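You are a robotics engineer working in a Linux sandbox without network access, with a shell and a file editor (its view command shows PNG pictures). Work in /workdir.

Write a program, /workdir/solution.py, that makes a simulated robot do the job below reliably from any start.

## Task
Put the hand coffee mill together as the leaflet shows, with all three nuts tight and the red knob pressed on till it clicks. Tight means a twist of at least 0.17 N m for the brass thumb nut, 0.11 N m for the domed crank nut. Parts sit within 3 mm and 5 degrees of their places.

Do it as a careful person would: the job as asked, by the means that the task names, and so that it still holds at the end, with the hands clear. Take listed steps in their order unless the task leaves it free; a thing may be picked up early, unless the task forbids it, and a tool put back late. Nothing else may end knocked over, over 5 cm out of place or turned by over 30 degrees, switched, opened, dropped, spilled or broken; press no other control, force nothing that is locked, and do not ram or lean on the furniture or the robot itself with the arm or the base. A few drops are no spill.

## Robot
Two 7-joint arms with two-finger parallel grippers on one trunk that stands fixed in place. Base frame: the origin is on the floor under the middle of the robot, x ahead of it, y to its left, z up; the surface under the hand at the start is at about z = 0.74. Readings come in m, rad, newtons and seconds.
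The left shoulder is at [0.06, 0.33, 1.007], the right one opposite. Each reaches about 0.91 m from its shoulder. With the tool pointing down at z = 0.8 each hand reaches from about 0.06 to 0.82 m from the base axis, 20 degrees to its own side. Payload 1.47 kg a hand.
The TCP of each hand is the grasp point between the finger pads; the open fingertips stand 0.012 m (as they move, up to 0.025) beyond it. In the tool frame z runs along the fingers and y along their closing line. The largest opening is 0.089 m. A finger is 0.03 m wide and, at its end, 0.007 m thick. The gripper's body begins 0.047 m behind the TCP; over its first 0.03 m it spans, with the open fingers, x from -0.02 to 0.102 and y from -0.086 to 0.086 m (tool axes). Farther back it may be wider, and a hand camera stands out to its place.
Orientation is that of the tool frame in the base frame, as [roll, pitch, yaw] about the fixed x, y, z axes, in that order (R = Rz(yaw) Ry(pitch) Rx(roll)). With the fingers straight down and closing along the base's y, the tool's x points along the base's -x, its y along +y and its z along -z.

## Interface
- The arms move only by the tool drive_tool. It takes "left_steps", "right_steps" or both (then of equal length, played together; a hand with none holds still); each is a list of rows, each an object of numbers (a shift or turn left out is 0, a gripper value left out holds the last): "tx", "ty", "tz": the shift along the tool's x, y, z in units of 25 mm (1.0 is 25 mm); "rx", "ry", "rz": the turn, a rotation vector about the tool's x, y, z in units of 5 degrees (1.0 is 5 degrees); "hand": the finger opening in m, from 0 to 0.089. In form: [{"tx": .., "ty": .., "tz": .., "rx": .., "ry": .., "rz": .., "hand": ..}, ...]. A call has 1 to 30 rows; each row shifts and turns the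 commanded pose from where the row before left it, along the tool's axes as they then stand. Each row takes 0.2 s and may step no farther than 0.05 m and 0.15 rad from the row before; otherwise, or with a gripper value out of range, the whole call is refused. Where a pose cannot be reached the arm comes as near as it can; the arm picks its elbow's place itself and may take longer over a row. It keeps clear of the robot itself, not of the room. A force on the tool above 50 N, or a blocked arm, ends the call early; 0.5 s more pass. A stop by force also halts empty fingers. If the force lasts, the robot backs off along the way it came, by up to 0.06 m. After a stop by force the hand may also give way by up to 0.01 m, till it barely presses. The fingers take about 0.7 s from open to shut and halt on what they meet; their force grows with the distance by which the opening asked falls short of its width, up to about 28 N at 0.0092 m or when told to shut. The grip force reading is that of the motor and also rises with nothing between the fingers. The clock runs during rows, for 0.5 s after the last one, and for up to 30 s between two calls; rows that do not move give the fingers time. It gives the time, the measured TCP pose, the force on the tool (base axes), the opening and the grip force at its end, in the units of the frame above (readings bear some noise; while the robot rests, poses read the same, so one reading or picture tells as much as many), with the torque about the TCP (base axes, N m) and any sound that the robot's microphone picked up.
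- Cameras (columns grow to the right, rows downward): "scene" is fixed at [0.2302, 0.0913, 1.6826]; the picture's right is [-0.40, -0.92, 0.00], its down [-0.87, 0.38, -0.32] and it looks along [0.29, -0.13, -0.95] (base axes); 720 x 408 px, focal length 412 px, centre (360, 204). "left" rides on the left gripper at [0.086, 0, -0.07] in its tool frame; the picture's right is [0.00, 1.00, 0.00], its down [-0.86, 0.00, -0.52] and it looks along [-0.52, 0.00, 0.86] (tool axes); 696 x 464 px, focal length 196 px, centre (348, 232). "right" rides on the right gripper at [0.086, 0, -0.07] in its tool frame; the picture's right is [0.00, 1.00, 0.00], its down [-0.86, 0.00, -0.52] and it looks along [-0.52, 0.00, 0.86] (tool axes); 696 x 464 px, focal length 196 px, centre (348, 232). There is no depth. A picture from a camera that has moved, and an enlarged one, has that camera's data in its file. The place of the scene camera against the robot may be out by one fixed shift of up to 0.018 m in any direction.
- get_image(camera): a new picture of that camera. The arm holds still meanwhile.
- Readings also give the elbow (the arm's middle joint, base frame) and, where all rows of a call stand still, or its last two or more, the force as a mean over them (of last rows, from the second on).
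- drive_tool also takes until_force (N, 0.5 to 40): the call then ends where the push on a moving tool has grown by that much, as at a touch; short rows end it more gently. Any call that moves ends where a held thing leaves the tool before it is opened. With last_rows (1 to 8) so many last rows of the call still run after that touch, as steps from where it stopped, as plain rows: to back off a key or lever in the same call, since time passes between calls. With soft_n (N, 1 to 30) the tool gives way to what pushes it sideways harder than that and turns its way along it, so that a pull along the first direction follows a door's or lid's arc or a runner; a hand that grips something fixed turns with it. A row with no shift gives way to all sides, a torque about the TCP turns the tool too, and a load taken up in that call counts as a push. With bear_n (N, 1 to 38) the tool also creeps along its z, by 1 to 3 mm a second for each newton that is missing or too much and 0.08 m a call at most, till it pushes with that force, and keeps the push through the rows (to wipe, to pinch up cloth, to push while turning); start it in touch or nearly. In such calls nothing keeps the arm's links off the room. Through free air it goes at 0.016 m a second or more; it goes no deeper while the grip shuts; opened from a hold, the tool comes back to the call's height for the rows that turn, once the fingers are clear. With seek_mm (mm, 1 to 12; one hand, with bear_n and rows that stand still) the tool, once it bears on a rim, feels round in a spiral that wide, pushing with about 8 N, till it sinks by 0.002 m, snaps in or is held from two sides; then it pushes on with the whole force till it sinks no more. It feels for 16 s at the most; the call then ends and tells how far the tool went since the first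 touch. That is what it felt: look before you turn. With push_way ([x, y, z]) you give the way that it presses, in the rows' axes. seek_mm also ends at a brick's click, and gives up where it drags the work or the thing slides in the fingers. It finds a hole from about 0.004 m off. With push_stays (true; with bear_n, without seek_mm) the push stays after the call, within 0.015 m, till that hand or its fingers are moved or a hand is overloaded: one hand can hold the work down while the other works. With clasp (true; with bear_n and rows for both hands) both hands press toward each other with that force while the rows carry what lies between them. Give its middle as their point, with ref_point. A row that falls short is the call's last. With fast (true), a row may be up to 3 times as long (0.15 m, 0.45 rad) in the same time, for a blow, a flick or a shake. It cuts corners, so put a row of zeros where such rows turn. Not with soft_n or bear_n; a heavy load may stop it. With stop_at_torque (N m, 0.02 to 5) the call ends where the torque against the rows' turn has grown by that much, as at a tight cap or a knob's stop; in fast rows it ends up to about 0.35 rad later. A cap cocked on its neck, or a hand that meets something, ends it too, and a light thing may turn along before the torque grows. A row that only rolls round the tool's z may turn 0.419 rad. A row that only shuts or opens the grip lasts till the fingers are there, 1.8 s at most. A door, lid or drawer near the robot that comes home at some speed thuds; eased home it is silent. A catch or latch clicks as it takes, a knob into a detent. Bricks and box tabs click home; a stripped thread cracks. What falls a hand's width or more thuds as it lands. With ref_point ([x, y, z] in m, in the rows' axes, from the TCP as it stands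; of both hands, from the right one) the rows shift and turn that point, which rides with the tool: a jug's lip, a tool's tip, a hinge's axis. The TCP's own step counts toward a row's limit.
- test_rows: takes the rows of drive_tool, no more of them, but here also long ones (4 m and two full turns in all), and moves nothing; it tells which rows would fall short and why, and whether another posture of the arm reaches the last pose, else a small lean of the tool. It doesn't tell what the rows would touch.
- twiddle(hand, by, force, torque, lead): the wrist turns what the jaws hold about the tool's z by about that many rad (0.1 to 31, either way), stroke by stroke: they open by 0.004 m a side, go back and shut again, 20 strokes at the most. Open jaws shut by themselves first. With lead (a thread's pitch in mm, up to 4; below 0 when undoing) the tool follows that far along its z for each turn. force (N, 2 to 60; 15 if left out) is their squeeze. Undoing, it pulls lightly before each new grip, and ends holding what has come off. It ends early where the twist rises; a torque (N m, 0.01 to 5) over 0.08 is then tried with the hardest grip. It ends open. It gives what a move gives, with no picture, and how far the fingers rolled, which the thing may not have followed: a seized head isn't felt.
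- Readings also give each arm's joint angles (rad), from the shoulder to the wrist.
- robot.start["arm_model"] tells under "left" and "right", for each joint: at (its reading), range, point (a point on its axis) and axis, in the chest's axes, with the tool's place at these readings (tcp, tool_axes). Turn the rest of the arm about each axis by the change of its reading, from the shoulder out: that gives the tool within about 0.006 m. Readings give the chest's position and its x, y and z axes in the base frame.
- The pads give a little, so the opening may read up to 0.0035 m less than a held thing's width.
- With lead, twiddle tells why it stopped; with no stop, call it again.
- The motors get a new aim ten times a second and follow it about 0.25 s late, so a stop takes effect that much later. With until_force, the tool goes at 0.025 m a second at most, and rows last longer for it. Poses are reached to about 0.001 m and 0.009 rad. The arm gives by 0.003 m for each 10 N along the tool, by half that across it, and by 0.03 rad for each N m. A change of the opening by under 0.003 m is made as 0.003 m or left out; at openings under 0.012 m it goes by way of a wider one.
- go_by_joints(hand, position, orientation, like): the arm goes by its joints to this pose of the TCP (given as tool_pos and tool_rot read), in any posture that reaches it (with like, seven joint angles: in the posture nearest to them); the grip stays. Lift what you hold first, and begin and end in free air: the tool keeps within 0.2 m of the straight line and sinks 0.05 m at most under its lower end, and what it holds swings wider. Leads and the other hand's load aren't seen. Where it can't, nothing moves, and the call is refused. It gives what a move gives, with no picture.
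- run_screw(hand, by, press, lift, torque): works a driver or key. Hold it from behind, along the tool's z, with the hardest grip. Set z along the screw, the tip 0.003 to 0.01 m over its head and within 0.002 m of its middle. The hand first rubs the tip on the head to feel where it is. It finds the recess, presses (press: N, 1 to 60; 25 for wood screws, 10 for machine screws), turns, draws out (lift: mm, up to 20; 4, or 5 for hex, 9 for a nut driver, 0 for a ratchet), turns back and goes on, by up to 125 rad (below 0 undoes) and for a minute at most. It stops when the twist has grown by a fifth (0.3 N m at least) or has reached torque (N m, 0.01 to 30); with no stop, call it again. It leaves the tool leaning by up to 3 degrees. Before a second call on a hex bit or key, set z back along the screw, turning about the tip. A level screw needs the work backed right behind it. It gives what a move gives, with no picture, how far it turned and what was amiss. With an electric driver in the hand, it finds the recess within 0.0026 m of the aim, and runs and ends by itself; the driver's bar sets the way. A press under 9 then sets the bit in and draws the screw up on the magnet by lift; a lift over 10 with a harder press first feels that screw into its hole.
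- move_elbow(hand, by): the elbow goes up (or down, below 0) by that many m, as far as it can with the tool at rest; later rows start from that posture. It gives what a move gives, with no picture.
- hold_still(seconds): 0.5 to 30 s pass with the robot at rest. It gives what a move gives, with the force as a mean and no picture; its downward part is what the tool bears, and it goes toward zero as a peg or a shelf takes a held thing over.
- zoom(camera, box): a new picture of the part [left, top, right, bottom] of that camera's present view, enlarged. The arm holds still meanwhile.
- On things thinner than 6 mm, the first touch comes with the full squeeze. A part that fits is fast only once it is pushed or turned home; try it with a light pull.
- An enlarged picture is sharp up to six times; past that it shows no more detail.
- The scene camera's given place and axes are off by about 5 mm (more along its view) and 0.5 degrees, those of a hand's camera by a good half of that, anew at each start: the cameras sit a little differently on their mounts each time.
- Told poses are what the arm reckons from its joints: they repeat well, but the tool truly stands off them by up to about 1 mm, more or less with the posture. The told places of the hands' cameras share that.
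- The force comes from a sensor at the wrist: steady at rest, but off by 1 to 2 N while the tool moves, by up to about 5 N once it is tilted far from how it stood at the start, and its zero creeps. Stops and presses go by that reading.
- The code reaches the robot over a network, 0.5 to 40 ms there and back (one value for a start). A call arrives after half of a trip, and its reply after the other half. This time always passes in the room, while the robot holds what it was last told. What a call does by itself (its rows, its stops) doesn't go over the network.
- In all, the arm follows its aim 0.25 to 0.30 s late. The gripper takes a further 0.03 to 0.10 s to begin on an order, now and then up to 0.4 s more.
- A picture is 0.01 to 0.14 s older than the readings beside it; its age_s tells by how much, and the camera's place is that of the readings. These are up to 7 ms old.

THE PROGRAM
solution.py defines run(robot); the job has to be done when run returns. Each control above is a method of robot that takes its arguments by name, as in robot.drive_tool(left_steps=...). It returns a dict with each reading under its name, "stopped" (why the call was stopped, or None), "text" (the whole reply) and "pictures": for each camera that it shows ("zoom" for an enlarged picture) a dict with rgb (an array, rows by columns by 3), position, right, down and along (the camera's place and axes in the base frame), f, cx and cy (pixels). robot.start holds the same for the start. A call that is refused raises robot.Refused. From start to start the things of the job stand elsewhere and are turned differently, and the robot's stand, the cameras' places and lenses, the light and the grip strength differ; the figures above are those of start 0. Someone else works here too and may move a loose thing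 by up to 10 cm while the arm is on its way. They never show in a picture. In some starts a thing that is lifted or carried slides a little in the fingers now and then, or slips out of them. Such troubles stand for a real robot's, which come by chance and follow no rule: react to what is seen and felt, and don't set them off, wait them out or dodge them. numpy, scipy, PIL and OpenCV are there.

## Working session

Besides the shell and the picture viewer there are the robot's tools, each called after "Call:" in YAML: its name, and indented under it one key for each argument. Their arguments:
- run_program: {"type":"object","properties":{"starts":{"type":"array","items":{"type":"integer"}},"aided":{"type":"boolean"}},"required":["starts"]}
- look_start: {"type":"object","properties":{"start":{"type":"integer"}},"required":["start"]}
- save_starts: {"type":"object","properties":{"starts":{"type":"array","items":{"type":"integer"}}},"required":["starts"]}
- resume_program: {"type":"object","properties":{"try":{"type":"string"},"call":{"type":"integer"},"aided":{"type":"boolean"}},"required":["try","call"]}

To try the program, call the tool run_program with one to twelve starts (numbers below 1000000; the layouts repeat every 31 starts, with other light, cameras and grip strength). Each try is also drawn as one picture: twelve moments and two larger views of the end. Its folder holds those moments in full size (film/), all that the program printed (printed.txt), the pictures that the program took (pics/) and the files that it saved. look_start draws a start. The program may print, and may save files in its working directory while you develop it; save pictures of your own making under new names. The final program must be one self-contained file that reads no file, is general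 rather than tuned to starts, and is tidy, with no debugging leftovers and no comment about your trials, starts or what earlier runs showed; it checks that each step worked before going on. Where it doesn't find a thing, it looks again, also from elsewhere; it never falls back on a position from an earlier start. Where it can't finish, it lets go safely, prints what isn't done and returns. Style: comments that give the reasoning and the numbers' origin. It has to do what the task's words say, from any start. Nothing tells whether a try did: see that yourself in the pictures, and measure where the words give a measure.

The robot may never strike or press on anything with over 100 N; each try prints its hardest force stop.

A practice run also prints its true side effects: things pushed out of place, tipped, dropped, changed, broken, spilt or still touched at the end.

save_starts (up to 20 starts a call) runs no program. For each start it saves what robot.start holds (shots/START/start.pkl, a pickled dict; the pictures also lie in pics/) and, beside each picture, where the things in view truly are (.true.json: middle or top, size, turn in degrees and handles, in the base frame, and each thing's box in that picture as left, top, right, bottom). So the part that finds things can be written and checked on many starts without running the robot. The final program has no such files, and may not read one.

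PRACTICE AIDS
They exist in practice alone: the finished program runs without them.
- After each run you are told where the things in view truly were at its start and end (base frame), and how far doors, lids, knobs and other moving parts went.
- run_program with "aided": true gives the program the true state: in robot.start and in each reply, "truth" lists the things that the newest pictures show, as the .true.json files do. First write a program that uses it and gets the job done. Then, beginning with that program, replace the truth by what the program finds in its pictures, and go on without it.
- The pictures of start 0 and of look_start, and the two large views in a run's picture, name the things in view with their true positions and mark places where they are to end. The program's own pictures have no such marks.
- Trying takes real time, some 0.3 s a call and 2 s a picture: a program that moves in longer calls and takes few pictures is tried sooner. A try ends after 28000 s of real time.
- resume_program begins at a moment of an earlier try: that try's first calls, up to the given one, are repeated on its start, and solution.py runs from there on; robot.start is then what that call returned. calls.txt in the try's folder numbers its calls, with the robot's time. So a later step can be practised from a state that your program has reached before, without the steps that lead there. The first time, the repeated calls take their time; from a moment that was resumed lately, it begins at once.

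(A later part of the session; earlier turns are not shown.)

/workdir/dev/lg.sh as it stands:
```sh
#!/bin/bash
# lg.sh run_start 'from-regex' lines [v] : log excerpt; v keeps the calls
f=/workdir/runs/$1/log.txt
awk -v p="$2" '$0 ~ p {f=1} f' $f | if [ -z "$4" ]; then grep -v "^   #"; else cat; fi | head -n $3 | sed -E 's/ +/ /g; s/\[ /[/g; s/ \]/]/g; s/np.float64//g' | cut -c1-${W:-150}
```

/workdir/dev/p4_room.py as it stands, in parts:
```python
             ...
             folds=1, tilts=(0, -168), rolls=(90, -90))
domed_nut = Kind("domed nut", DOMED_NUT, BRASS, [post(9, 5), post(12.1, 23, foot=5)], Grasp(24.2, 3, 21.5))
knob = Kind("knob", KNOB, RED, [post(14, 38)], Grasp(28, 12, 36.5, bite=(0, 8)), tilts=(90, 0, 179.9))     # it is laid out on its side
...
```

Call:
run_program:
  starts: [155,160,162,164,165,166,156,157,158,159]
  aided: true

```text
start 155: the program ran to its end; ended at 1456 s after 776 calls; force stops 0; side effects: none; picture: runs/051_start155/film.png
truly, at the start (base frame, m): grounds drawer middle [0.565, 0.121, 0.759], turned -101.0 degrees; ring burr middle [0.43, -0.002, 0.752], turned 39.0 degrees; burr spindle middle [0.743, -0.24, 0.816], turned -90.0 degrees; bean hopper middle [0.632, -0.179, 0.765], turned -48.0 degrees; white bearing bush middle [0.414, -0.152, 0.751], turned -171.0 degrees; wooden hopper cover middle [0.706, 0.135, 0.745], turned -4.0 degrees; brass spacer collar middle [0.464, 0.17, 0.745], turned 39.0 degrees; crank arm middle [0.342, 0.129, 0.753], turned -159.0 degrees; brass thumb nut middle [0.544, 0.04, 0.749], turned -114.0 degrees; brass thumb nut middle [0.491, -0.143, 0.749], turned -144.0 degrees; domed crank nut middle [0.493, 0.041, 0.751], turned -115.0 degrees; red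 crank knob middle [0.659, -0.298, 0.754], turned 169.0 degrees; black handwheel middle [0.498, 0.248, 0.746], turned -90.0 degrees; black handwheel middle [0.574, 0.248, 0.746], turned -90.0 degrees; blue index cap middle [0.462, 0.428, 0.747], turned -90.0 degrees; black handwheel middle [0.65, 0.248, 0.746], turned -90.0 degrees
truly, at the end (base frame, m): grounds drawer middle [0.635, -0.035, 0.771], turned -90.0 degrees; ring burr middle [0.666, -0.036, 0.825], turned -105.0 degrees; burr spindle middle [0.666, -0.035, 0.86], turned -96.0 degrees; bean hopper middle [0.666, -0.035, 0.85], turned -91.0 degrees; white bearing bush middle [0.666, -0.036, 0.877], turned 169.0 degrees; wooden hopper cover middle [0.667, -0.036, 0.88], turned 8.0 degrees; brass spacer collar middle [0.666, -0.036, 0.894], turned 14.0 degrees; crank arm middle [0.665, -0.075, 0.911], turned -91.0 degrees; brass thumb nut middle [0.618, 0.015, 0.84], turned 152.0 degrees; brass thumb nut middle [0.715, -0.085, 0.841], turned 45.0 degrees; domed crank nut middle [0.666, -0.036, 0.922], turned -120.0 degrees; red crank knob middle [0.664, -0.117, 0.926], turned -161.0 degrees; blue index cap middle [0.462, 0.428, 0.747], turned -90.0 degrees; white stone filter middle [0.403, -0.532, 0.757], turned -90.0 degrees; red index cap middle [0.462, 0.488, 0.747], turned -90.0 degrees; coffee carafe middle [0.488, -0.532, 0.776], turned -90.0 degrees
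lead the drawer into its slot: the drawer sits badly in the fingers
lead the drawer into its slot: the drawer slipped out of the fingers
tighten the second thumb nut: the thumb nut slipped out of the fingers
the mill is put together

start 160: the program ran to its end; ended at 1196 s after 695 calls; force stops 0; side effects: none; picture: runs/051_start160/film.png
truly, at the start (base frame, m): grounds drawer middle [0.586, 0.12, 0.759], turned -90.0 degrees; ring burr middle [0.855, -0.297, 0.752], turned 124.0 degrees; burr spindle middle [0.672, -0.284, 0.816], turned -92.0 degrees; bean hopper middle [0.618, -0.173, 0.765], turned -63.0 degrees; white bearing bush middle [0.487, -0.06, 0.751], turned 142.0 degrees; wooden hopper cover middle [0.717, 0.11, 0.745], turned 27.0 degrees; brass spacer collar middle [0.475, -0.267, 0.745], turned 68.0 degrees; crank arm middle [0.618, 0.19, 0.753], turned 5.0 degrees; brass thumb nut middle [0.412, 0.025, 0.749], turned -64.0 degrees; brass thumb nut middle [0.461, 0.127, 0.749], turned 73.0 degrees; domed crank nut middle [0.378, -0.275, 0.751], turned -40.0 degrees; red crank knob middle [0.496, 0.046, 0.754], turned 156.0 degrees; black handwheel middle [0.498, 0.248, 0.746], turned -90.0 degrees; black handwheel middle [0.574, 0.248, 0.746], turned -90.0 degrees; black handwheel middle [0.65, 0.248, 0.746], turned -90.0 degrees; coffee mill box middle [0.66, -0.035, 0.791], turned -90.0 degrees
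truly, at the end (base frame, m): grounds drawer middle [0.635, -0.035, 0.771], turned -90.0 degrees; ring burr middle [0.666, -0.035, 0.825], turned 130.0 degrees; burr spindle middle [0.666, -0.035, 0.86], turned -95.0 degrees; bean hopper middle [0.666, -0.036, 0.85], turned -90.0 degrees; white bearing bush middle [0.666, -0.035, 0.877], turned 102.0 degrees; wooden hopper cover middle [0.666, -0.036, 0.88], turned 33.0 degrees; brass spacer collar middle [0.667, -0.035, 0.894], turned -127.0 degrees; crank arm middle [0.667, -0.074, 0.911], turned -90.0 degrees; brass thumb nut middle [0.715, -0.084, 0.841], turned 149.0 degrees; brass thumb nut middle [0.617, 0.015, 0.84], turned -29.0 degrees; domed crank nut middle [0.667, -0.035, 0.922], turned 70.0 degrees; red crank knob middle [0.667, -0.116, 0.926], turned -158.0 degrees; blue index cap middle [0.462, 0.428, 0.747], turned -90.0 degrees; white stone filter middle [0.403, -0.532, 0.757], turned -90.0 degrees; red index cap middle [0.462, 0.488, 0.747], turned -90.0 degrees; coffee carafe middle [0.488, -0.532, 0.776], turned -90.0 degrees
the mill is put together

start 162: the program ran to its end; ended at 1225 s after 686 calls; force stops 0; side effects: none; picture: runs/051_start162/film.png
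truly, at the start (base frame, m): grounds drawer middle [0.625, 0.053, 0.759], turned -101.0 degrees; ring burr middle [0.55, -0.261, 0.752], turned -106.0 degrees; burr spindle middle [0.793, -0.34, 0.816], turned -90.0 degrees; bean hopper middle [0.654, -0.288, 0.765], turned -35.0 degrees; white bearing bush middle [0.899, -0.394, 0.751], turned 7.0 degrees; wooden hopper cover middle [0.758, 0.024, 0.745], turned -61.0 degrees; brass spacer collar middle [0.504, -0.172, 0.745], turned 24.0 degrees; crank arm middle [0.563, -0.082, 0.753], turned -41.0 degrees; brass thumb nut middle [0.477, -0.263, 0.749], turned 5.0 degrees; brass thumb nut middle [0.527, 0.057, 0.749], turned -14.0 degrees; domed crank nut middle [0.427, -0.165, 0.751], turned 24.0 degrees; red crank knob middle [0.478, -0.373, 0.754], turned 116.0 degrees; black handwheel middle [0.548, 0.148, 0.746], turned -90.0 degrees; coffee mill box middle [0.71, -0.135, 0.791], turned -90.0 degrees; blue index cap middle [0.512, 0.328, 0.747], turned -90.0 degrees; black handwheel middle [0.624, 0.148, 0.746], turned -90.0 degrees
truly, at the end (base frame, m): grounds drawer middle [0.684, -0.135, 0.771], turned -92.0 degrees; ring burr middle [0.715, -0.137, 0.825], turned 0.0 degrees; burr spindle middle [0.716, -0.137, 0.86], turned -97.0 degrees; bean hopper middle [0.716, -0.137, 0.85], turned -92.0 degrees; white bearing bush middle [0.716, -0.137, 0.877], turned -58.0 degrees; wooden hopper cover middle [0.716, -0.137, 0.88], turned -39.0 degrees; brass spacer collar middle [0.716, -0.137, 0.894], turned 151.0 degrees; crank arm middle [0.715, -0.176, 0.911], turned -91.0 degrees; brass thumb nut middle [0.668, -0.086, 0.84], turned -30.0 degrees; brass thumb nut middle [0.763, -0.188, 0.841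], turned 43.0 degrees; domed crank nut middle [0.716, -0.137, 0.922], turned -162.0 degrees; red crank knob middle [0.714, -0.217, 0.927], turned -137.0 degrees; red index cap middle [0.512, 0.388, 0.747], turned -90.0 degrees; green index cap middle [0.512, 0.448, 0.747], turned -90.0 degrees; blue index cap middle [0.512, 0.328, 0.747], turned -90.0 degrees; white stone filter middle [0.453, -0.632, 0.757], turned -90.0 degrees
the mill is put together

start 164: the program ran to its end; ended at 1179 s after 657 calls; force stops 0; side effects: none; picture: runs/051_start164/film.png
truly, at the start (base frame, m): grounds drawer middle [0.621, 0.127, 0.759], turned 73.0 degrees; ring burr middle [0.563, -0.247, 0.752], turned -91.0 degrees; burr spindle middle [0.716, -0.279, 0.816], turned -90.0 degrees; bean hopper middle [0.638, -0.17, 0.765], turned -45.0 degrees; white bearing bush middle [0.399, -0.172, 0.751], turned 8.0 degrees; wooden hopper cover middle [0.732, 0.144, 0.745], turned -178.0 degrees; brass spacer collar middle [0.525, 0.159, 0.745], turned -95.0 degrees; crank arm middle [0.419, 0.154, 0.753], turned 144.0 degrees; brass thumb nut middle [0.505, 0.086, 0.749], turned -100.0 degrees; brass thumb nut middle [0.469, -0.106, 0.749], turned -154.0 degrees; domed crank nut middle [0.39, -0.27, 0.751], turned 1.0 degrees; red crank knob middle [0.48, -0.022, 0.754], turned 172.0 degrees; black handwheel middle [0.498, 0.248, 0.746], turned -90.0 degrees; black handwheel middle [0.574, 0.248, 0.746], turned -90.0 degrees; black handwheel middle [0.65, 0.248, 0.746], turned -90.0 degrees; blue index cap middle [0.462, 0.428, 0.747], turned -90.0 degrees
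truly, at the end (base frame, m): grounds drawer middle [0.635, -0.034, 0.771], turned -90.0 degrees; ring burr middle [0.666, -0.035, 0.825], turned -76.0 degrees; burr spindle middle [0.666, -0.034, 0.86], turned -95.0 degrees; bean hopper middle [0.666, -0.035, 0.85], turned -90.0 degrees; white bearing bush middle [0.666, -0.034, 0.877], turned -9.0 degrees; wooden hopper cover middle [0.666, -0.035, 0.88], turned 170.0 degrees; brass spacer collar middle [0.667, -0.034, 0.894], turned -90.0 degrees; crank arm middle [0.667, -0.073, 0.911], turned -90.0 degrees; brass thumb nut middle [0.715, -0.083, 0.841], turned -143.0 degrees; brass thumb nut middle [0.616, 0.015, 0.84], turned 98.0 degrees; domed crank nut middle [0.667, -0.034, 0.922], turned 117.0 degrees; red crank knob middle [0.667, -0.115, 0.926], turned 169.0 degrees; blue index cap middle [0.462, 0.428, 0.747], turned -90.0 degrees; white stone filter middle [0.403, -0.532, 0.757], turned -90.0 degrees; red index cap middle [0.462, 0.488, 0.747], turned -90.0 degrees; coffee carafe middle [0.488, -0.532, 0.776], turned -90.0 degrees
the mill is put together

start 165: the program ran to its end; ended at 1694 s after 898 calls; force stops 0; side effects: none; picture: runs/051_start165/film.png
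truly, at the start (base frame, m): grounds drawer middle [0.72, 0.184, 0.759], turned 176.0 degrees; ring burr middle [0.583, -0.177, 0.752], turned -88.0 degrees; burr spindle middle [0.788, -0.238, 0.816], turned -79.0 degrees; bean hopper middle [0.688, -0.12, 0.765], turned -45.0 degrees; white bearing bush middle [0.677, -0.234, 0.751], turned 108.0 degrees; wooden hopper cover middle [0.561, 0.216, 0.745], turned -126.0 degrees; brass spacer collar middle [0.433, -0.01, 0.745], turned 30.0 degrees; crank arm middle [0.541, 0.1, 0.753], turned -78.0 degrees; brass thumb nut middle [0.556, -0.097, 0.749], turned -63.0 degrees; brass thumb nut middle [0.591, 0.003, 0.749], turned 77.0 degrees; domed crank nut middle [0.527, -0.19, 0.751], turned 175.0 degrees; red crank knob middle [0.439, 0.11, 0.754], turned 144.0 degrees; black handwheel middle [0.548, 0.298, 0.746], turned -90.0 degrees; black handwheel middle [0.624, 0.298, 0.746], turned -90.0 degrees; drip tower stand middle [0.583, -0.345, 0.854], turned -90.0 degrees; coffee mill box middle [0.71, 0.015, 0.791], turned -90.0 degrees
truly, at the end (base frame, m): grounds drawer middle [0.685, 0.015, 0.771], turned -91.0 degrees; ring burr middle [0.716, 0.014, 0.825], turned -103.0 degrees; burr spindle middle [0.716, 0.014, 0.86], turned -156.0 degrees; bean hopper middle [0.716, 0.013, 0.85], turned -91.0 degrees; white bearing bush middle [0.716, 0.014, 0.877], turned 146.0 degrees; wooden hopper cover middle [0.716, 0.013, 0.88], turned -152.0 degrees; brass spacer collar middle [0.716, 0.014, 0.894], turned 150.0 degrees; crank arm middle [0.715, -0.025, 0.911], turned -91.0 degrees; brass thumb nut middle [0.764, -0.036, 0.841], turned -18.0 degrees; brass thumb nut middle [0.668, 0.064, 0.84], turned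 -175.0 degrees; domed crank nut middle [0.716, 0.014, 0.922], turned 175.0 degrees; red crank knob middle [0.714, -0.067, 0.926], turned -163.0 degrees; white stone filter middle [0.453, -0.482, 0.757], turned -90.0 degrees; steel knurled nut middle [0.453, -0.548, 0.749], turned -90.0 degrees; coffee carafe middle [0.538, -0.482, 0.776], turned -90.0 degrees; blue index cap middle [0.512, 0.478, 0.747], turned -90.0 degrees
lead the drawer into its slot: the thumb nut is not between the fingers
stand the spindle in: the right arm did not get to [675. -13. 947.]
stand the spindle in: the spindle does not go in
stand the spindle in: the spindle is not where it was
tighten the second thumb nut: the fingers met something above the thumb nut
tighten the second thumb nut: the fingers met something above the thumb nut
press the knob on: the knob is not where it was
the mill is put together

start 166: the program ran to its end; ended at 1068 s after 601 calls; force stops 0; side effects: none; picture: runs/051_start166/film.png
truly, at the start (base frame, m): grounds drawer middle [0.661, 0.149, 0.759], turned -53.0 degrees; ring burr middle [0.45, 0.005, 0.752], turned 15.0 degrees; burr spindle middle [0.81, -0.279, 0.816], turned -98.0 degrees; bean hopper middle [0.688, -0.17, 0.765], turned -45.0 degrees; white bearing bush middle [0.57, -0.279, 0.751], turned 112.0 degrees; wooden hopper cover middle [0.788, 0.144, 0.745], turned -96.0 degrees; brass spacer collar middle [0.574, -0.005, 0.745], turned -99.0 degrees; crank arm middle [0.482, -0.112, 0.753], turned -71.0 degrees; brass thumb nut middle [0.511, 0.08, 0.749], turned -107.0 degrees; brass thumb nut middle [0.521, 0.137, 0.749], turned -88.0 degrees; domed crank nut middle [0.477, 0.157, 0.751], turned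 62.0 degrees; red crank knob middle [0.535, -0.223, 0.754], turned 91.0 degrees; black handwheel middle [0.548, 0.248, 0.746], turned -90.0 degrees
truly, at the end (base frame, m): grounds drawer middle [0.685, -0.037, 0.771], turned -91.0 degrees; ring burr middle [0.716, -0.037, 0.825], turned 164.0 degrees; burr spindle middle [0.716, -0.037, 0.86], turned -97.0 degrees; bean hopper middle [0.716, -0.037, 0.85], turned -91.0 degrees; white bearing bush middle [0.716, -0.037, 0.877], turned 124.0 degrees; wooden hopper cover middle [0.716, -0.038, 0.88], turned -104.0 degrees; brass spacer collar middle [0.716, -0.037, 0.894], turned -137.0 degrees; crank arm middle [0.715, -0.076, 0.911], turned -92.0 degrees; brass thumb nut middle [0.764, -0.087, 0.841], turned -152.0 degrees; brass thumb nut middle [0.668, 0.013, 0.84], turned -91.0 degrees; domed crank nut middle [0.716, -0.038, 0.922], turned -33.0 degrees; red crank knob middle [0.714, -0.118, 0.926], turned -164.0 degrees; white stone filter middle [0.453, -0.532, 0.757], turned -90.0 degrees; blue index cap middle [0.512, 0.428, 0.747], turned -90.0 degrees; red index cap middle [0.512, 0.488, 0.747], turned -90.0 degrees; coffee carafe middle [0.538, -0.532, 0.776], turned -90.0 degrees
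the mill is put together

start 156: the program ran to its end; ended at 1313 s after 328 calls; force stops 0; side effects: none; picture: runs/051_start156/film.png
truly, at the start (base frame, m): grounds drawer middle [0.635, 0.197, 0.759], turned -52.0 degrees; ring burr middle [0.558, -0.021, 0.752], turned -24.0 degrees; burr spindle middle [0.794, -0.189, 0.816], turned -91.0 degrees; bean hopper middle [0.688, -0.12, 0.765], turned -45.0 degrees; white bearing bush middle [0.735, -0.251, 0.751], turned 88.0 degrees; wooden hopper cover middle [0.75, 0.156, 0.745], turned 2.0 degrees; brass spacer collar middle [0.518, 0.198, 0.745], turned -58.0 degrees; crank arm middle [0.516, -0.114, 0.753], turned 172.0 degrees; brass thumb nut middle [0.557, 0.095, 0.749], turned 163.0 degrees; brass thumb nut middle [0.444, 0.104, 0.749], turned 95.0 degrees; domed crank nut middle [0.428, -0.139, 0.751], turned 12.0 degrees; red crank knob middle [0.545, -0.232, 0.754], turned 80.0 degrees; black handwheel middle [0.548, 0.298, 0.746], turned -90.0 degrees; black handwheel middle [0.624, 0.298, 0.746], turned -90.0 degrees; blue index cap middle [0.512, 0.478, 0.747], turned -90.0 degrees; red index cap middle [0.512, 0.538, 0.747], turned -90.0 degrees
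truly, at the end (base frame, m): grounds drawer middle [0.637, 0.199, 0.759], turned -52.0 degrees; ring burr middle [0.558, -0.021, 0.752], turned -24.0 degrees; burr spindle middle [0.794, -0.189, 0.816], turned -91.0 degrees; bean hopper middle [0.688, -0.12, 0.765], turned -45.0 degrees; white bearing bush middle [0.735, -0.251, 0.751], turned 88.0 degrees; wooden hopper cover middle [0.75, 0.156, 0.745], turned 2.0 degrees; brass spacer collar middle [0.515, 0.199, 0.745], turned -59.0 degrees; crank arm middle [0.553, 0.15, 0.752], turned -62.0 degrees; brass thumb nut middle [0.557, 0.095, 0.749], turned 164.0 degrees; brass thumb nut middle [0.444, 0.104, 0.749], turned 95.0 degrees; domed crank nut middle [0.428, -0.139, 0.751], turned 12.0 degrees; red crank knob middle [0.545, -0.232, 0.754], turned 80.0 degrees; black handwheel middle [0.548, 0.298, 0.746], turned -90.0 degrees; blue index cap middle [0.512, 0.478, 0.747], turned -90.0 degrees; black handwheel middle [0.624, 0.298, 0.746], turned -90.0 degrees; red index cap middle [0.512, 0.538, 0.747], turned -90.0 degrees

start 157: the program ran to its end; ended at 1269 s after 400 calls; force stops 0; side effects: none; picture: runs/051_start157/film.png
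truly, at the start (base frame, m): grounds drawer middle [0.454, 0.125, 0.759], turned -28.0 degrees; ring burr middle [0.651, -0.297, 0.752], turned 173.0 degrees; burr spindle middle [0.743, -0.24, 0.816], turned -90.0 degrees; bean hopper middle [0.638, -0.17, 0.765], turned -45.0 degrees; white bearing bush middle [0.608, 0.124, 0.751], turned -135.0 degrees; wooden hopper cover middle [0.694, 0.152, 0.745], turned -94.0 degrees; brass spacer collar middle [0.401, -0.137, 0.745], turned -1.0 degrees; crank arm middle [0.496, -0.031, 0.753], turned -85.0 degrees; brass thumb nut middle [0.452, -0.195, 0.749], turned -124.0 degrees; brass thumb nut middle [0.403, 0.0, 0.749], turned -22.0 degrees; domed crank nut middle [0.517, -0.144, 0.751], turned -157.0 degrees; red crank knob middle [0.441, -0.071, 0.754], turned -56.0 degrees; drip tower stand middle [0.533, -0.395, 0.854], turned -90.0 degrees; black handwheel middle [0.498, 0.248, 0.746], turned -90.0 degrees; black handwheel middle [0.574, 0.248, 0.746], turned -90.0 degrees; coffee carafe middle [0.488, -0.532, 0.776], turned -90.0 degrees
truly, at the end (base frame, m): grounds drawer middle [0.539, 0.005, 0.759], turned -4.0 degrees; ring burr middle [0.651, -0.297, 0.752], turned 173.0 degrees; burr spindle middle [0.743, -0.24, 0.816], turned -93.0 degrees; bean hopper middle [0.638, -0.17, 0.765], turned -45.0 degrees; white bearing bush middle [0.608, 0.124, 0.751], turned -135.0 degrees; wooden hopper cover middle [0.694, 0.152, 0.745], turned -94.0 degrees; brass spacer collar middle [0.401, -0.137, 0.745], turned -1.0 degrees; crank arm middle [0.483, -0.031, 0.753], turned -100.0 degrees; brass thumb nut middle [0.452, -0.195, 0.749], turned -124.0 degrees; brass thumb nut middle [0.403, 0.0, 0.749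], turned -22.0 degrees; domed crank nut middle [0.517, -0.144, 0.751], turned -157.0 degrees; red crank knob middle [0.441, -0.071, 0.754], turned -56.0 degrees; coffee mill box middle [0.66, -0.035, 0.791], turned -90.0 degrees; black handwheel middle [0.574, 0.248, 0.746], turned -90.0 degrees; black handwheel middle [0.498, 0.248, 0.746], turned -90.0 degrees; black handwheel middle [0.65, 0.248, 0.746], turned -90.0 degrees

start 158: the program ran to its end; ended at 1842 s after 766 calls; force stops 0; side effects: none; picture: runs/051_start158/film.png
truly, at the start (base frame, m): grounds drawer middle [0.55, 0.219, 0.759], turned -12.0 degrees; ring burr middle [0.504, -0.05, 0.752], turned 135.0 degrees; burr spindle middle [0.743, -0.14, 0.816], turned -90.0 degrees; bean hopper middle [0.638, -0.07, 0.765], turned -45.0 degrees; white bearing bush middle [0.404, -0.063, 0.751], turned -179.0 degrees; wooden hopper cover middle [0.707, 0.197, 0.745], turned -82.0 degrees; brass spacer collar middle [0.672, 0.266, 0.745], turned 8.0 degrees; crank arm middle [0.468, 0.113, 0.753], turned -84.0 degrees; brass thumb nut middle [0.414, 0.037, 0.749], turned 74.0 degrees; brass thumb nut middle [0.372, 0.144, 0.749], turned -28.0 degrees; domed crank nut middle [0.461, 0.011, 0.751], turned -92.0 degrees; red crank knob middle [0.336, -0.103, 0.754], turned 156.0 degrees; black handwheel middle [0.498, 0.348, 0.746], turned -90.0 degrees; black handwheel middle [0.574, 0.348, 0.746], turned -90.0 degrees; black handwheel middle [0.65, 0.348, 0.746], turned -90.0 degrees; blue index cap middle [0.462, 0.528, 0.747], turned -90.0 degrees
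truly, at the end (base frame, m): grounds drawer middle [0.522, 0.231, 0.759], turned -38.0 degrees; ring burr middle [0.504, -0.05, 0.752], turned 135.0 degrees; burr spindle middle [0.281, 0.095, 0.75], turned -57.0 degrees; bean hopper middle [0.638, -0.07, 0.765], turned -45.0 degrees; white bearing bush middle [0.406, 0.0, 0.751], turned -81.0 degrees; wooden hopper cover middle [0.707, 0.197, 0.745], turned -82.0 degrees; brass spacer collar middle [0.528, -0.151, 0.745], turned 0.0 degrees; crank arm middle [0.286, 0.025, 0.753], turned -90.0 degrees; brass thumb nut middle [0.577, -0.051, 0.751], turned -171.0 degrees; brass thumb nut middle [0.372, 0.144, 0.749], turned -28.0 degrees; domed crank nut middle [0.593, 0.029, 0.763], turned -150.0 degrees; red crank knob middle [0.336, -0.103, 0.754], turned 156.0 degrees; black handwheel middle [0.498, 0.348, 0.746], turned -90.0 degrees; white stone filter middle [0.403, -0.432, 0.757], turned -90.0 degrees; black handwheel middle [0.574, 0.348, 0.746], turned -90.0 degrees; steel knurled nut middle [0.403, -0.498, 0.749], turned -90.0 degrees

start 159: the program ran to its end; ended at 1661 s after 497 calls; force stops 0; side effects: none; picture: runs/051_start159/film.png
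truly, at the start (base frame, m): grounds drawer middle [0.602, 0.219, 0.759], turned -23.0 degrees; ring burr middle [0.495, -0.176, 0.752], turned -171.0 degrees; burr spindle middle [0.793, -0.14, 0.816], turned -90.0 degrees; bean hopper middle [0.682, -0.077, 0.765], turned -50.0 degrees; white bearing bush middle [0.467, 0.042, 0.751], turned -41.0 degrees; wooden hopper cover middle [0.763, 0.212, 0.745], turned 80.0 degrees; brass spacer collar middle [0.51, 0.111, 0.745], turned 97.0 degrees; crank arm middle [0.454, 0.192, 0.753], turned 38.0 degrees; brass thumb nut middle [0.354, 0.185, 0.749], turned 104.0 degrees; brass thumb nut middle [0.473, -0.031, 0.749], turned -31.0 degrees; domed crank nut middle [0.746, -0.211, 0.751], turned 101.0 degrees; red crank knob middle [0.52, -0.097, 0.754], turned 95.0 degrees; drip tower stand middle [0.583, -0.295, 0.854], turned -90.0 degrees; coffee mill box middle [0.71, 0.065, 0.791], turned -90.0 degrees; coffee carafe middle [0.538, -0.432, 0.776], turned -90.0 degrees; white stone filter middle [0.453, -0.432, 0.757], turned -90.0 degrees
truly, at the end (base frame, m): grounds drawer middle [0.602, 0.219, 0.759], turned -23.0 degrees; ring burr middle [0.428, -0.116, 0.752], turned 159.0 degrees; burr spindle middle [0.793, -0.14, 0.816], turned -90.0 degrees; bean hopper middle [0.339, -0.01, 0.765], turned 46.0 degrees; white bearing bush middle [0.467, 0.042, 0.751], turned -41.0 degrees; wooden hopper cover middle [0.763, 0.212, 0.745], turned 80.0 degrees; brass spacer collar middle [0.51, 0.111, 0.745], turned 97.0 degrees; crank arm middle [0.488, -0.109, 0.751], turned 74.0 degrees; brass thumb nut middle [0.354, 0.185, 0.749], turned 104.0 degrees; brass thumb nut middle [0.473, -0.031, 0.749], turned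 -31.0 degrees; domed crank nut middle [0.746, -0.211, 0.751], turned 101.0 degrees; red crank knob middle [0.53, -0.097, 0.754], turned 1.0 degrees; pressure gauge middle [0.748, 0.433, 0.768], turned -90.0 degrees; black handwheel middle [0.624, 0.348, 0.746], turned -90.0 degrees; white hose connector middle [0.748, 0.498, 0.771], turned -90.0 degrees; black handwheel middle [0.7, 0.348, 0.746], turned -90.0 degrees
```

```bash
cd /workdir; for k in 155 160; do echo "-- $k"; grep -E "^TIGHT|CRASH" runs/051_start$k/log.txt | sed 's/TIGHT //; s/thumb nut/T/; s/domed nut/D/' | cut -c1-90; done
```

```text
-- 155
T begin [141.0, -90.0]
T thr 0.1 STOP hand 0 M 0.02 [141.0, -90.0]
T thr 0.15 STOP hand 0 M -0.03 [141.0, -90.0]
T thr 0.2 STOP hand 0 M 0.05 [141.0, -90.0]
T thr 0.25 STOP hand 0 M 0.03 [140.0, -90.0]
T thr 0.3 none hand -29 M -0.08 [140.0, -90.0]
undo [179.0, -90.0]
undo [-134.0, -90.0]
T thr 0.06 none hand -28 M 0.08 [-163.0, -90.0]
T thr 0.06 STOP hand -2 M 0.01 [-165.0, -90.0]
T thr 0.1 none hand -28 M 0.03 [166.0, -90.0]
T thr 0.1 STOP hand -15 M 0.03 [165.0, -90.0]
T thr 0.14 STOP hand -22 M -0.08 [159.0, -90.0]
T thr 0.18 STOP hand -22 M -0.06 [159.0, -90.0]
T thr 0.22 STOP hand -25 M -0.08 [156.0, -90.0]
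T thr 0.26 none hand -28 M 0.17 [154.0, -90.0]
T thr 0.26 none hand -28 M 0.17 [153.0, -90.0]
T thr 0.26 none hand -28 M 0.13 [152.0, -90.0]
T begin [37.0, -91.0]
T thr 0.1 STOP hand 0 M 0.06 [37.0, -91.0]
T thr 0.15 STOP hand -0 M -0.02 [36.0, -91.0]
T thr 0.2 STOP hand -0 M 0.05 [36.0, -91.0]
T thr 0.25 none hand -29 M -0.14 [35.0, -91.0]
T thr 0.3 none hand -28 M -0.11 [34.0, -91.0]
undo [72.0, -91.0]
undo [118.0, -91.0]
T thr 0.06 STOP hand -17 M 0.02 [101.0, -91.0]
T thr 0.1 none hand -28 M -0.01 [82.0, -91.0]
T thr 0.1 STOP hand -17 M 0.02 [63.0, -91.0]
T thr 0.14 STOP hand -12 M -0.04 [61.0, -91.0]
T thr 0.18 STOP hand -17 M -0.06 [56.0, -91.0]
T thr 0.22 STOP hand -23 M -0.15 [50.0, -91.0]
T thr 0.26 none hand -28 M 0.18 [46.0, -91.0]
T thr 0.26 none hand -28 M 0.20 [45.0, -91.0]
T thr 0.26 none hand -28 M 0.22 [45.0, -91.0]
D begin [-125.0, -91.0, -101.0, -92.0]
D thr 0.07 STOP hand -2 M 0.01 [-127.0, -91.0, -103.0, -93.0]
D thr 0.11 STOP hand -2 M 0.03 [-128.0, -91.0, -104.0, -93.0]
D thr 0.15 STOP hand -3 M 0.07 [-130.0, -91.0, -106.0, -94.0]
D thr 0.19 STOP hand -14 M 0.06 [-134.0, -91.0, -110.0, -95.0]
D thr 0.23 none hand -28 M 0.14 [-144.0, -91.0, -120.0, -95.0]
-- 160
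T begin [-39.0, -89.0]
T thr 0.1 STOP hand 0 M 0.10 [-39.0, -89.0]
T thr 0.15 STOP hand 0 M 0.07 [-39.0, -89.0]
T thr 0.2 STOP hand 0 M 0.01 [-39.0, -89.0]
T thr 0.25 STOP hand 0 M -0.03 [-39.0, -89.0]
T thr 0.3 STOP hand -0 M -0.02 [-39.0, -89.0]
undo [0.0, -89.0]
undo [45.0, -89.0]
T thr 0.06 none hand -28 M -0.01 [17.0, -89.0]
T thr 0.06 none hand -28 M 0.03 [-11.0, -89.0]
T thr 0.06 STOP hand -1 M -0.03 [-10.0, -89.0]
T thr 0.1 STOP hand -15 M -0.10 [-15.0, -89.0]
T thr 0.14 STOP hand -20 M -0.13 [-20.0, -89.0]
T thr 0.18 STOP hand -2 M -0.07 [-21.0, -89.0]
T thr 0.22 STOP hand -28 M -0.04 [-26.0, -89.0]
T thr 0.26 STOP hand -1 M -0.16 [-28.0, -89.0]
T begin [137.0, -90.0]
T thr 0.1 STOP hand 0 M -0.22 [137.0, -90.0]
T thr 0.15 STOP hand -0 M -0.24 [137.0, -90.0]
T thr 0.2 STOP hand -1 M -0.03 [137.0, -90.0]
T thr 0.25 STOP hand -28 M -0.02 [136.0, -90.0]
T thr 0.3 none hand -28 M 0.13 [136.0, -90.0]
undo [162.0, -90.0]
undo [-152.0, -90.0]
T thr 0.06 none hand -28 M 0.05 [179.0, -90.0]
T thr 0.06 STOP hand -3 M -0.07 [176.0, -90.0]
T thr 0.1 STOP hand -5 M -0.08 [170.0, -90.0]
T thr 0.14 STOP hand -14 M -0.04 [155.0, -90.0]
T thr 0.18 STOP hand -9 M -0.16 [155.0, -90.0]
T thr 0.22 STOP hand -11 M -0.08 [152.0, -90.0]
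T thr 0.26 STOP hand -15 M -0.09 [149.0, -90.0]
D begin [64.0, -90.0, -101.0, -92.0]
D thr 0.07 STOP hand -2 M 0.02 [62.0, -90.0, -103.0, -92.0]
D thr 0.11 STOP hand -2 M 0.02 [61.0, -90.0, -104.0, -93.0]
D thr 0.15 STOP hand -4 M 0.01 [59.0, -90.0, -106.0, -94.0]
D thr 0.19 STOP hand -4 M 0.08 [58.0, -90.0, -107.0, -95.0]
D thr 0.23 STOP hand -12 M 0.06 [52.0, -90.0, -113.0, -96.0]
```

```bash
cd /workdir; for k in 162 164 165 166; do echo "-- $k"; grep -E "^TIGHT|CRASH" runs/051_start$k/log.txt | sed -E 's/TIGHT //; s/thumb nut/T/; s/domed nut/D/; s/\.0//g; s/hand //; s/thr //' | awk '/begin/{printf "\n%s", $0; next} {$1=""; printf " |%s",$0}' | cut -c1-330; echo; done
```

```text
-- 162

T begin [-27, -90] | 0.1 STOP -0 M -06 [-27, -90] | 0.15 STOP -0 M -08 [-27, -90] | 0.2 STOP -1 M -0.15 [-27, -90] | 0.25 none -28 M 03 [-28, -90] | 0.3 none -28 M -07 [-28, -90]
T begin [46, -92] | 0.1 STOP -1 M -0.12 [46, -92] | 0.15 STOP -20 M -0.14 [46, -92] | 0.2 STOP -20 M -0.29 [46, -92] | 0.25 STOP -21 M -0.16 [45, -92] | 0.3 STOP -23 M -06 [43, -92]
D begin [-167, -92, -102, -93] | 07 STOP -1 M 03 [-168, -92, -103, -93] | 0.11 STOP -4 M -01 [-171, -92, -106, -94] | 0.15 STOP -3 M 01 [-172, -92, -106, -95] | 0.19 none -28 M 0.10 [175, -92, -119, -95] | 0.23 none -28 M 01 [172, -92, -123, -95]

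-- 164

T begin [100, -89] | 0.1 STOP 0 M -01 [100, -89] | 0.15 STOP 0 M 01 [100, -89] | 0.2 STOP 0 M 00 [100, -89] | 0.25 STOP -0 M 00 [99, -89] | 0.3 none -28 M -05 [99, -89]
T begin [-143, -90] | 0.1 STOP -0 M 04 [-143, -90] | 0.15 STOP -0 M -02 [-143, -90] | 0.2 STOP -0 M 03 [-143, -90] | 0.25 STOP -1 M -01 [-143, -90] | 0.3 STOP -3 M -03 [-144, -90]
D begin [112, -90, -100, -91] | 07 STOP -2 M 02 [110, -90, -102, -91] | 0.11 STOP -3 M 02 [108, -90, -104, -92] | 0.15 STOP -3 M 03 [106, -90, -106, -93] | 0.19 STOP -5 M 0.11 [104, -90, -107, -94] | 0.23 STOP -9 M 02 [100, -90, -111, -95]

-- 165

T begin [-173, -90] | 0.1 STOP -0 M -08 [-173, -90] | 0.15 STOP -0 M -0.10 [-173, -90] | 0.2 none -29 M -0.12 [-173, -90] | 0.25 none -29 M -0.11 [-173, -90] | 0.3 none -28 M -09 [-174, -90]
T begin [-17, -91] | 0.1 STOP -0 M 01 [-17, -91] | 0.15 STOP -1 M -0.11 [-17, -91] | 0.2 STOP -0 M 03 [-17, -91] | 0.25 STOP -1 M 04 [-17, -91] | 0.3 none -28 M -05 [-18, -91]
D begin [169, -91, -162, -93] | 07 STOP -2 M -02 [168, -91, -163, -93] | 0.11 STOP -15 M 03 [164, -91, -167, -94] | 0.15 STOP -16 M 05 [163, -91, -168, -95] | 0.19 STOP -23 M 08 [160, -91, -171, -96] | 0.23 STOP -26 M 03 [158, -91, -172, -96]

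-- 166

T begin [-88, -89] | 0.1 STOP 0 M -0.11 [-88, -89] | 0.15 STOP -0 M -0.10 [-88, -89] | 0.2 STOP -0 M -02 [-88, -89] | 0.25 none -28 M -03 [-89, -89] | 0.3 none -29 M 06 [-90, -89]
T begin [-151, -91] | 0.1 STOP -0 M -07 [-151, -91] | 0.15 STOP -1 M -0.10 [-151, -91] | 0.2 STOP -1 M -0.13 [-151, -91] | 0.25 none -28 M 0.25 [-151, -91] | 0.3 none -28 M 0.14 [-152, -91]
D begin [-37, -91, -101, -92] | 07 STOP -2 M 00 [-39, -91, -103, -93] | 0.11 STOP -3 M 02 [-41, -91, -104, -93] | 0.15 STOP -4 M 04 [-43, -91, -107, -94] | 0.19 STOP -6 M 09 [-45, -91, -109, -95] | 0.23 STOP -9 M 0.10 [-49, -91, -113, -96]
```

```bash
cd /workdir; W=190 dev/lg.sh 051_start165 '== lead the drawer' 16; echo ...;  W=260 dev/lg.sh 051_start165 '== stand the spindle' 75 v
```

```text
== lead the drawer into its slot call 39 clock 63.5 real 153 cpu 29
plan thumb nut 3.9 ('left', 24.2, 30, 0)
look thumb nut [592.18 2.45 740.] [0.56 -0.52 0.] 0.0 sup 0.84 colour 0.69 [0.84 0.84 0.83]
 T brass thumb nut [538. 27. 749.] 84.0 [25. 25. 19.]
look thumb nut [593.4 -1.14 740.] [1.22 -3.59 0.] 0.0 sup 0.02 colour 0.00 [0.02 0.01]
TROUBLE lead the drawer into its slot the thumb nut is not between the fingers 
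mill? [718.24 14.69 740.] -0.0 match 0.72 sup 0.82
search thumb nut 0.80 [538. 27. 749.] 0.58 [537. 28. 750.] 0.43 [537. 28. 751.] 0.36 [544. 24. 751.]
identify 0:105/0.57 4:91/0.54 4:89/0.54 4:84/0.52
inspect thumb nut [538.31 27.35 749.5] tilt 0 sup 0.57 colour 0.99
== lead the drawer into its slot call 59 clock 98.0 real 300 cpu 73
plan thumb nut 4.0 ('left', 24.2, 30, -113)
look thumb nut [536.27 25.41 740.] [-2.04 -1.94 0.] 0.0 sup 0.75 colour 0.98 [0.75 0.77 0.73]
look thumb nut [536.14 25.41 740.] [-0.13 0. 0.] 0.0 sup 0.81 colour 0.87 [0.81 0.8]
 T brass thumb nut [538. 27. 809.] 91.0 [25. 25. 19.]
gauge thumb nut [-0.13 -0.08 0.31] [-0. -0. 0.] sup [0.86 0.69 0.84 0.84] 
...
== stand the spindle in call 149 clock 282.6 real 599 cpu 94
plan spindle 3.5 ('right', 12, 30, -15)
 #150 t286.0 l go_by 0 p[309.6 400.4 1070.4] F[-0.1, 0.3, 0.0] M[-0.06, -0.03, -0.02] w53.7
 #151 t289.5 r go_by 0 p[767.2 -241.1 951.1] F[-0.2, 0.3, 0.2] M[-0.06, 0.0, -0.03] w34.8
 #152 t291.2 r go_by 0 p[782.4 -238.4 901.2] F[-0.1, 0.4, 0.6] M[-0.07, 0.03, -0.04] w34.8
 #153 t292.9 r drive 1 p[782.5 -238.6 900.] F[0.0, 0.1, 0.5] M[-0.04, 0.03, -0.02] w21.9
look spindle [789.21 -236.71 752.] [-3.83 4.9 -0.] -0.0 sup 0.56 colour 0.87 [0.56 0.38 0.39]
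 #155 t293.9 r drive 1 p[778.5 -234.3 890.7] F[-0.2, 0.3, 0.2] M[-0.08, -0.01, -0.03] w21.9
 #156 t296.7 r drive 11 {'until_force': 6} p[778. -233.8 840.3] F[-0.4, 1.0, -0.2] M[-0.15, -0.07, -0.06] w21.9
look spindle [789.45 -236.76 752.] [0.25 -0.05 0.] 0.0 sup 0.53 colour 0.80 [0.53 0.55]
 #158 t297.8 r drive 1 p[778. -233.9 840.2] F[-0.5, 0.5, 0.6] M[-0.07, -0.03, -0.01] w11.9
 #159 t299.4 r drive 5 p[778.1 -233.8 900.1] F[0.3, 0.2, -2.1] M[-0.05, 0.07, -0.03] w10.0
 T burr spindle [786. -238. 829.] -73.0 [28. 28. 128.]
gauge spindle [-1.48 0.04 -5.82] [-0. -78.39 -0.] sup [0.27 0.47 0.39 0.47] SLID
 #161 t301.7 r go_by 0 p[661.7 -19.1 996.8] F[0.7, 0.6, -1.6] M[-0.15, 0.14, -0.03] w10.0
 T burr spindle [675. -13. 927.] -28.0 [28. 28. 128.]
 #162 t302.6 r go_by 0 p[676.9 -12. 957.4] F[-0.9, -0.8, 9.5] M[-0.09, -0.08, -0.06] w10.0
 T burr spindle [687. -8. 889.] -29.0 [28. 28. 128.]
TROUBLE stand the spindle in the right arm did not get to [675. -13. 947.] 
 #163 t305.6 r drive 12 {'until_force': 10} p[675.4 -12.6 1007.1] F[-0.2, 0.4, -1.7] M[-0.11, 0.04, -0.06] w10.0
 T burr spindle [686. -8. 939.] -30.0 [28. 28. 128.]
 #164 t309.3 r go_by 0 p[376. 28.7 892.5] F[0.2, 0.2, -2.8] M[-0.05, 0.05, 0.0] w10.0
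 T burr spindle [364. 28. 825.] 120.0 [28. 28. 128.]
 #165 t311.1 r drive 10 {'until_force': 5} p[375.7 29.2 872.4] F[-0.1, 0.3, -2.7] M[-0.06, 0.03, 0.02] w10.0 stopped in row 6 (right hand): TOUCH
 T burr spindle [364. 28. 805.] 120.0 [28. 28. 128.]
 #166 t312.1 r drive 1 p[376.7 29. 872.7] F[-0.1, 0.2, -0.6] M[-0.05, 0.04, 0.0] w21.6
 T burr spindle [362. 28. 804.] 120.0 [28. 28. 128.]
 #167 t313.4 r drive 4 p[375.9 28.4 932.4] F[-0.1, -0.2, -0.2] M[0.0, 0.01, -0.03] w21.6
 #168 t318.2 r go_by 0 p[520.6 -35.2 1046.8] F[-0.1, 0.4, 0.1] M[-0.09, 0.0, -0.05] w21.6
mill? [719.7 16.72 740.] 0.1 match 0.69 sup 0.52
== stand the spindle in call 170 clock 318.2 real 652 cpu 97
plan spindle 3.7 ('right', 12, 30, -165)
 #171 t325.4 r go_by 0 p[357. 20.6 938.3] F[0.1, 0.3, -0.7] M[-0.08, 0.05, 0.01] w21.6
 #172 t326.3 r go_by 0 p[366.5 31.9 887.8] F[0.0, 0.2, -0.4] M[-0.06, 0.02, 0.0] w21.6
 #173 t327.1 r drive 1 p[366.4 31.8 888.1] F[-0.1, 0.3, -0.3] M[-0.07, 0.0, 0.02] w21.6
look spindle [361.09 28.22 740.] [5.32 -0.47 -0.] 0.0 sup 0.55 colour 0.78 [0.55 0.56 0.55]
 #175 t328.1 r drive 1 p[372.1 30.8 878.1] F[0.2, -0.1, -0.7] M[-0.02, 0.06, -0.02] w21.6
 #176 t330.6 r drive 10 {'until_force': 6} p[371.7 31.3 828.6] F[0.1, 0.4, -0.4] M[-0.09, 0.04, 0.02] w21.6
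look spindle [360.71 28.14 740.] [-0.38 -0.07 -0.] -0.0 sup 0.62 colour 0.79 [0.62 0.62]
 #178 t331.8 r drive 1 p[371.8 31.4 828.6] F[-0.1, 0.2, -0.2] M[-0.05, -0.01, 0.02] w11.9
 #179 t333.3 r drive 5 p[371.8 30.5 888.7] F[-0.3, 0.1, -2.7] M[-0.05, -0.03, 0.0] w11.1
 T burr spindle [360. 27. 825.] 115.0 [28. 28. 128.]
gauge spindle [-4.2 0.05 -6.78] [0. -1.5 0.] sup [0.26 0.37 0.29 0.29] SLID
 #181 t337.7 r go_by 0 p[666.8 -14.3 999.1] F[-0.1, 0.3, -1.7] M[-0.11, 0.04, -0.04] w11.1
 T burr spindle [677. -9. 935.] -49.0 [28. 28. 128.]
 #182 t338.6 r go_by 0 p[680.3 -7.5 952.2] F[-0.5, 0.4, 2.1] M[-0.09, -0.07, -0.06] w11.1
 T burr spindle [690. -3. 890.] -48.0 [28. 28. 128.]
gauge spindle [0.62 0.01 4.69] [0. 84.75 -0.] sup [0.29 0.47 0.4 0.46] SLID
mill [719.53 16.91 740.] [-0.17 0.19 0.] 0.4 sup 0.48
 #185 t341.0 r drive 2 p[715.1 13.4 947.] F[1.7, -0.3, 8.9] M[-0.27, -0.09, 0.0] w10.5
 T burr spindle [709. 7. 888.] -32.0 [28. 28. 128.]
 #186 t342.3 r drive 3 {'until_force': 5} p[716.5 14.4 946.2] F[-0.2, 0.3, -0.1] M[-0.17, -0.09, -0.05] w10.5 stopped in row 3 (right hand): TOUCH
 #187 t343.6 r drive 30 {'until_force': 3} p[712.8 13.2 946.5] F[0.2, 0.2, -0.4] M[-0.09, -0.04, -0.03] w10.5 stopped in row 4 (right hand): TOUCH
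 T burr spindle [706. 7. 888.] -33.0 [28. 28. 128.]
insert spindle 0 [0. 0. 0.] 0 short 58.9 [0.7 -0.2 -2.5] lag [-2.34 -1.64 0.] off [1.12 0.72 0.]
 #188 t344.8 r drive 3 p[712.3 13.4 948.7] F[-0.2, 0.2, -1.9] M[-0.04, -0.04, -0.03] w10.0
 T burr spindle [705. 8. 890.] -32.0 [28. 28. 128.]
 #189 t346.5 r drive 30 {'until_force': 5} p[713.9 12.6 946.5] F[-0.2, 0.5, -0.8] M[-0.09, 0.01, -0.05] w10.0 stopped in row 6 (right hand): TOUCH
 T burr spindle [706. 7. 888.] -32.0 [28. 28. 128.]
insert spindle 1 [0. 0. 0.] 0 short 58.9 [0.3 0.1 -2.9] lag [1.21 -0.61 0.] off [0.27 -0.36 0.]
 #190 t347.7 r drive 3 p[713.5 14.2 949.2] F[-0.2, 0.2, -1.9] M[-0.04, -0.04, -0.03] w10.0
 T burr spindle [706. 9. 890.] -32.0 [28. 28. 128.]
 #191 t349.4 r drive 30 {'until_force': 5} p[712.6 13.6 946.4] F[0.0, 0.3, -1.2] M[-0.04, -0.04, -0.02] w10.0 stopped in row 6 (right hand): TOUCH
 T burr spindle [705. 8. 888.] -32.0 [28. 28. 128.]
insert spindle 2 [0. 0.9 0.] 0 short 58.8 [0.5 -0.1 -3.3] lag [-0.04 -0.43 0.] off [-1.03 0.64 0.]
 #192 t350.7 r drive 3 p[712.1 14.3 949.1] F[-0.4, 0.2, -1.9] M[-0.04, -0.07, -0.03] w10.0
 T burr spindle [704. 9. 890.] -32.0 [28. 28. 128.]
 #193 t352.4 r drive 30 {'until_force': 5} p[712.8 12.2 946.] F[-0.4, 0.6, -1.0] M[-0.05, -0.07, -0.05] w10.0 stopped in row 6 (right hand): TOUCH
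 T burr spindle [705. 7. 888.] -32.0 [28. 28. 128.]
insert spindle 3 [-0.78 0.45 0.] 0 short 58.4 [0.1 0.2 -3.1] lag [0.59 -0.99 0.] off [-0.91 -0.62 0.]
 #194 t353.6 r drive 3 p[712.1 12.9 947.9] F[0.2, 0.5, -2.3] M[-0.08, -0.01, -0.03] w10.0
 #195 t355.3 r drive 30 {'until_force': 5} p[713.3 12. 946.2] F[-0.3, 0.5, -1.3] M[-0.06, -0.04, -0.05] w10.0 stopped in row 6 (right hand): TOUCH
insert spindle 4 [-0.78 -0.45 0.] 0 short 58.6 [0.2 0.1 -3.4] lag [0.79 -0.47 0.] off [-0.41 -0.82 0.]
 #196 t356.5 r drive 3 p[712.7 12.2 948.3] F[-0.5, 0.7, -1.7] M[-0.11, -0.07, -0.07] w10.0
 T burr spindle [705. 7. 890.] -32.0 [28. 28. 128.]
```

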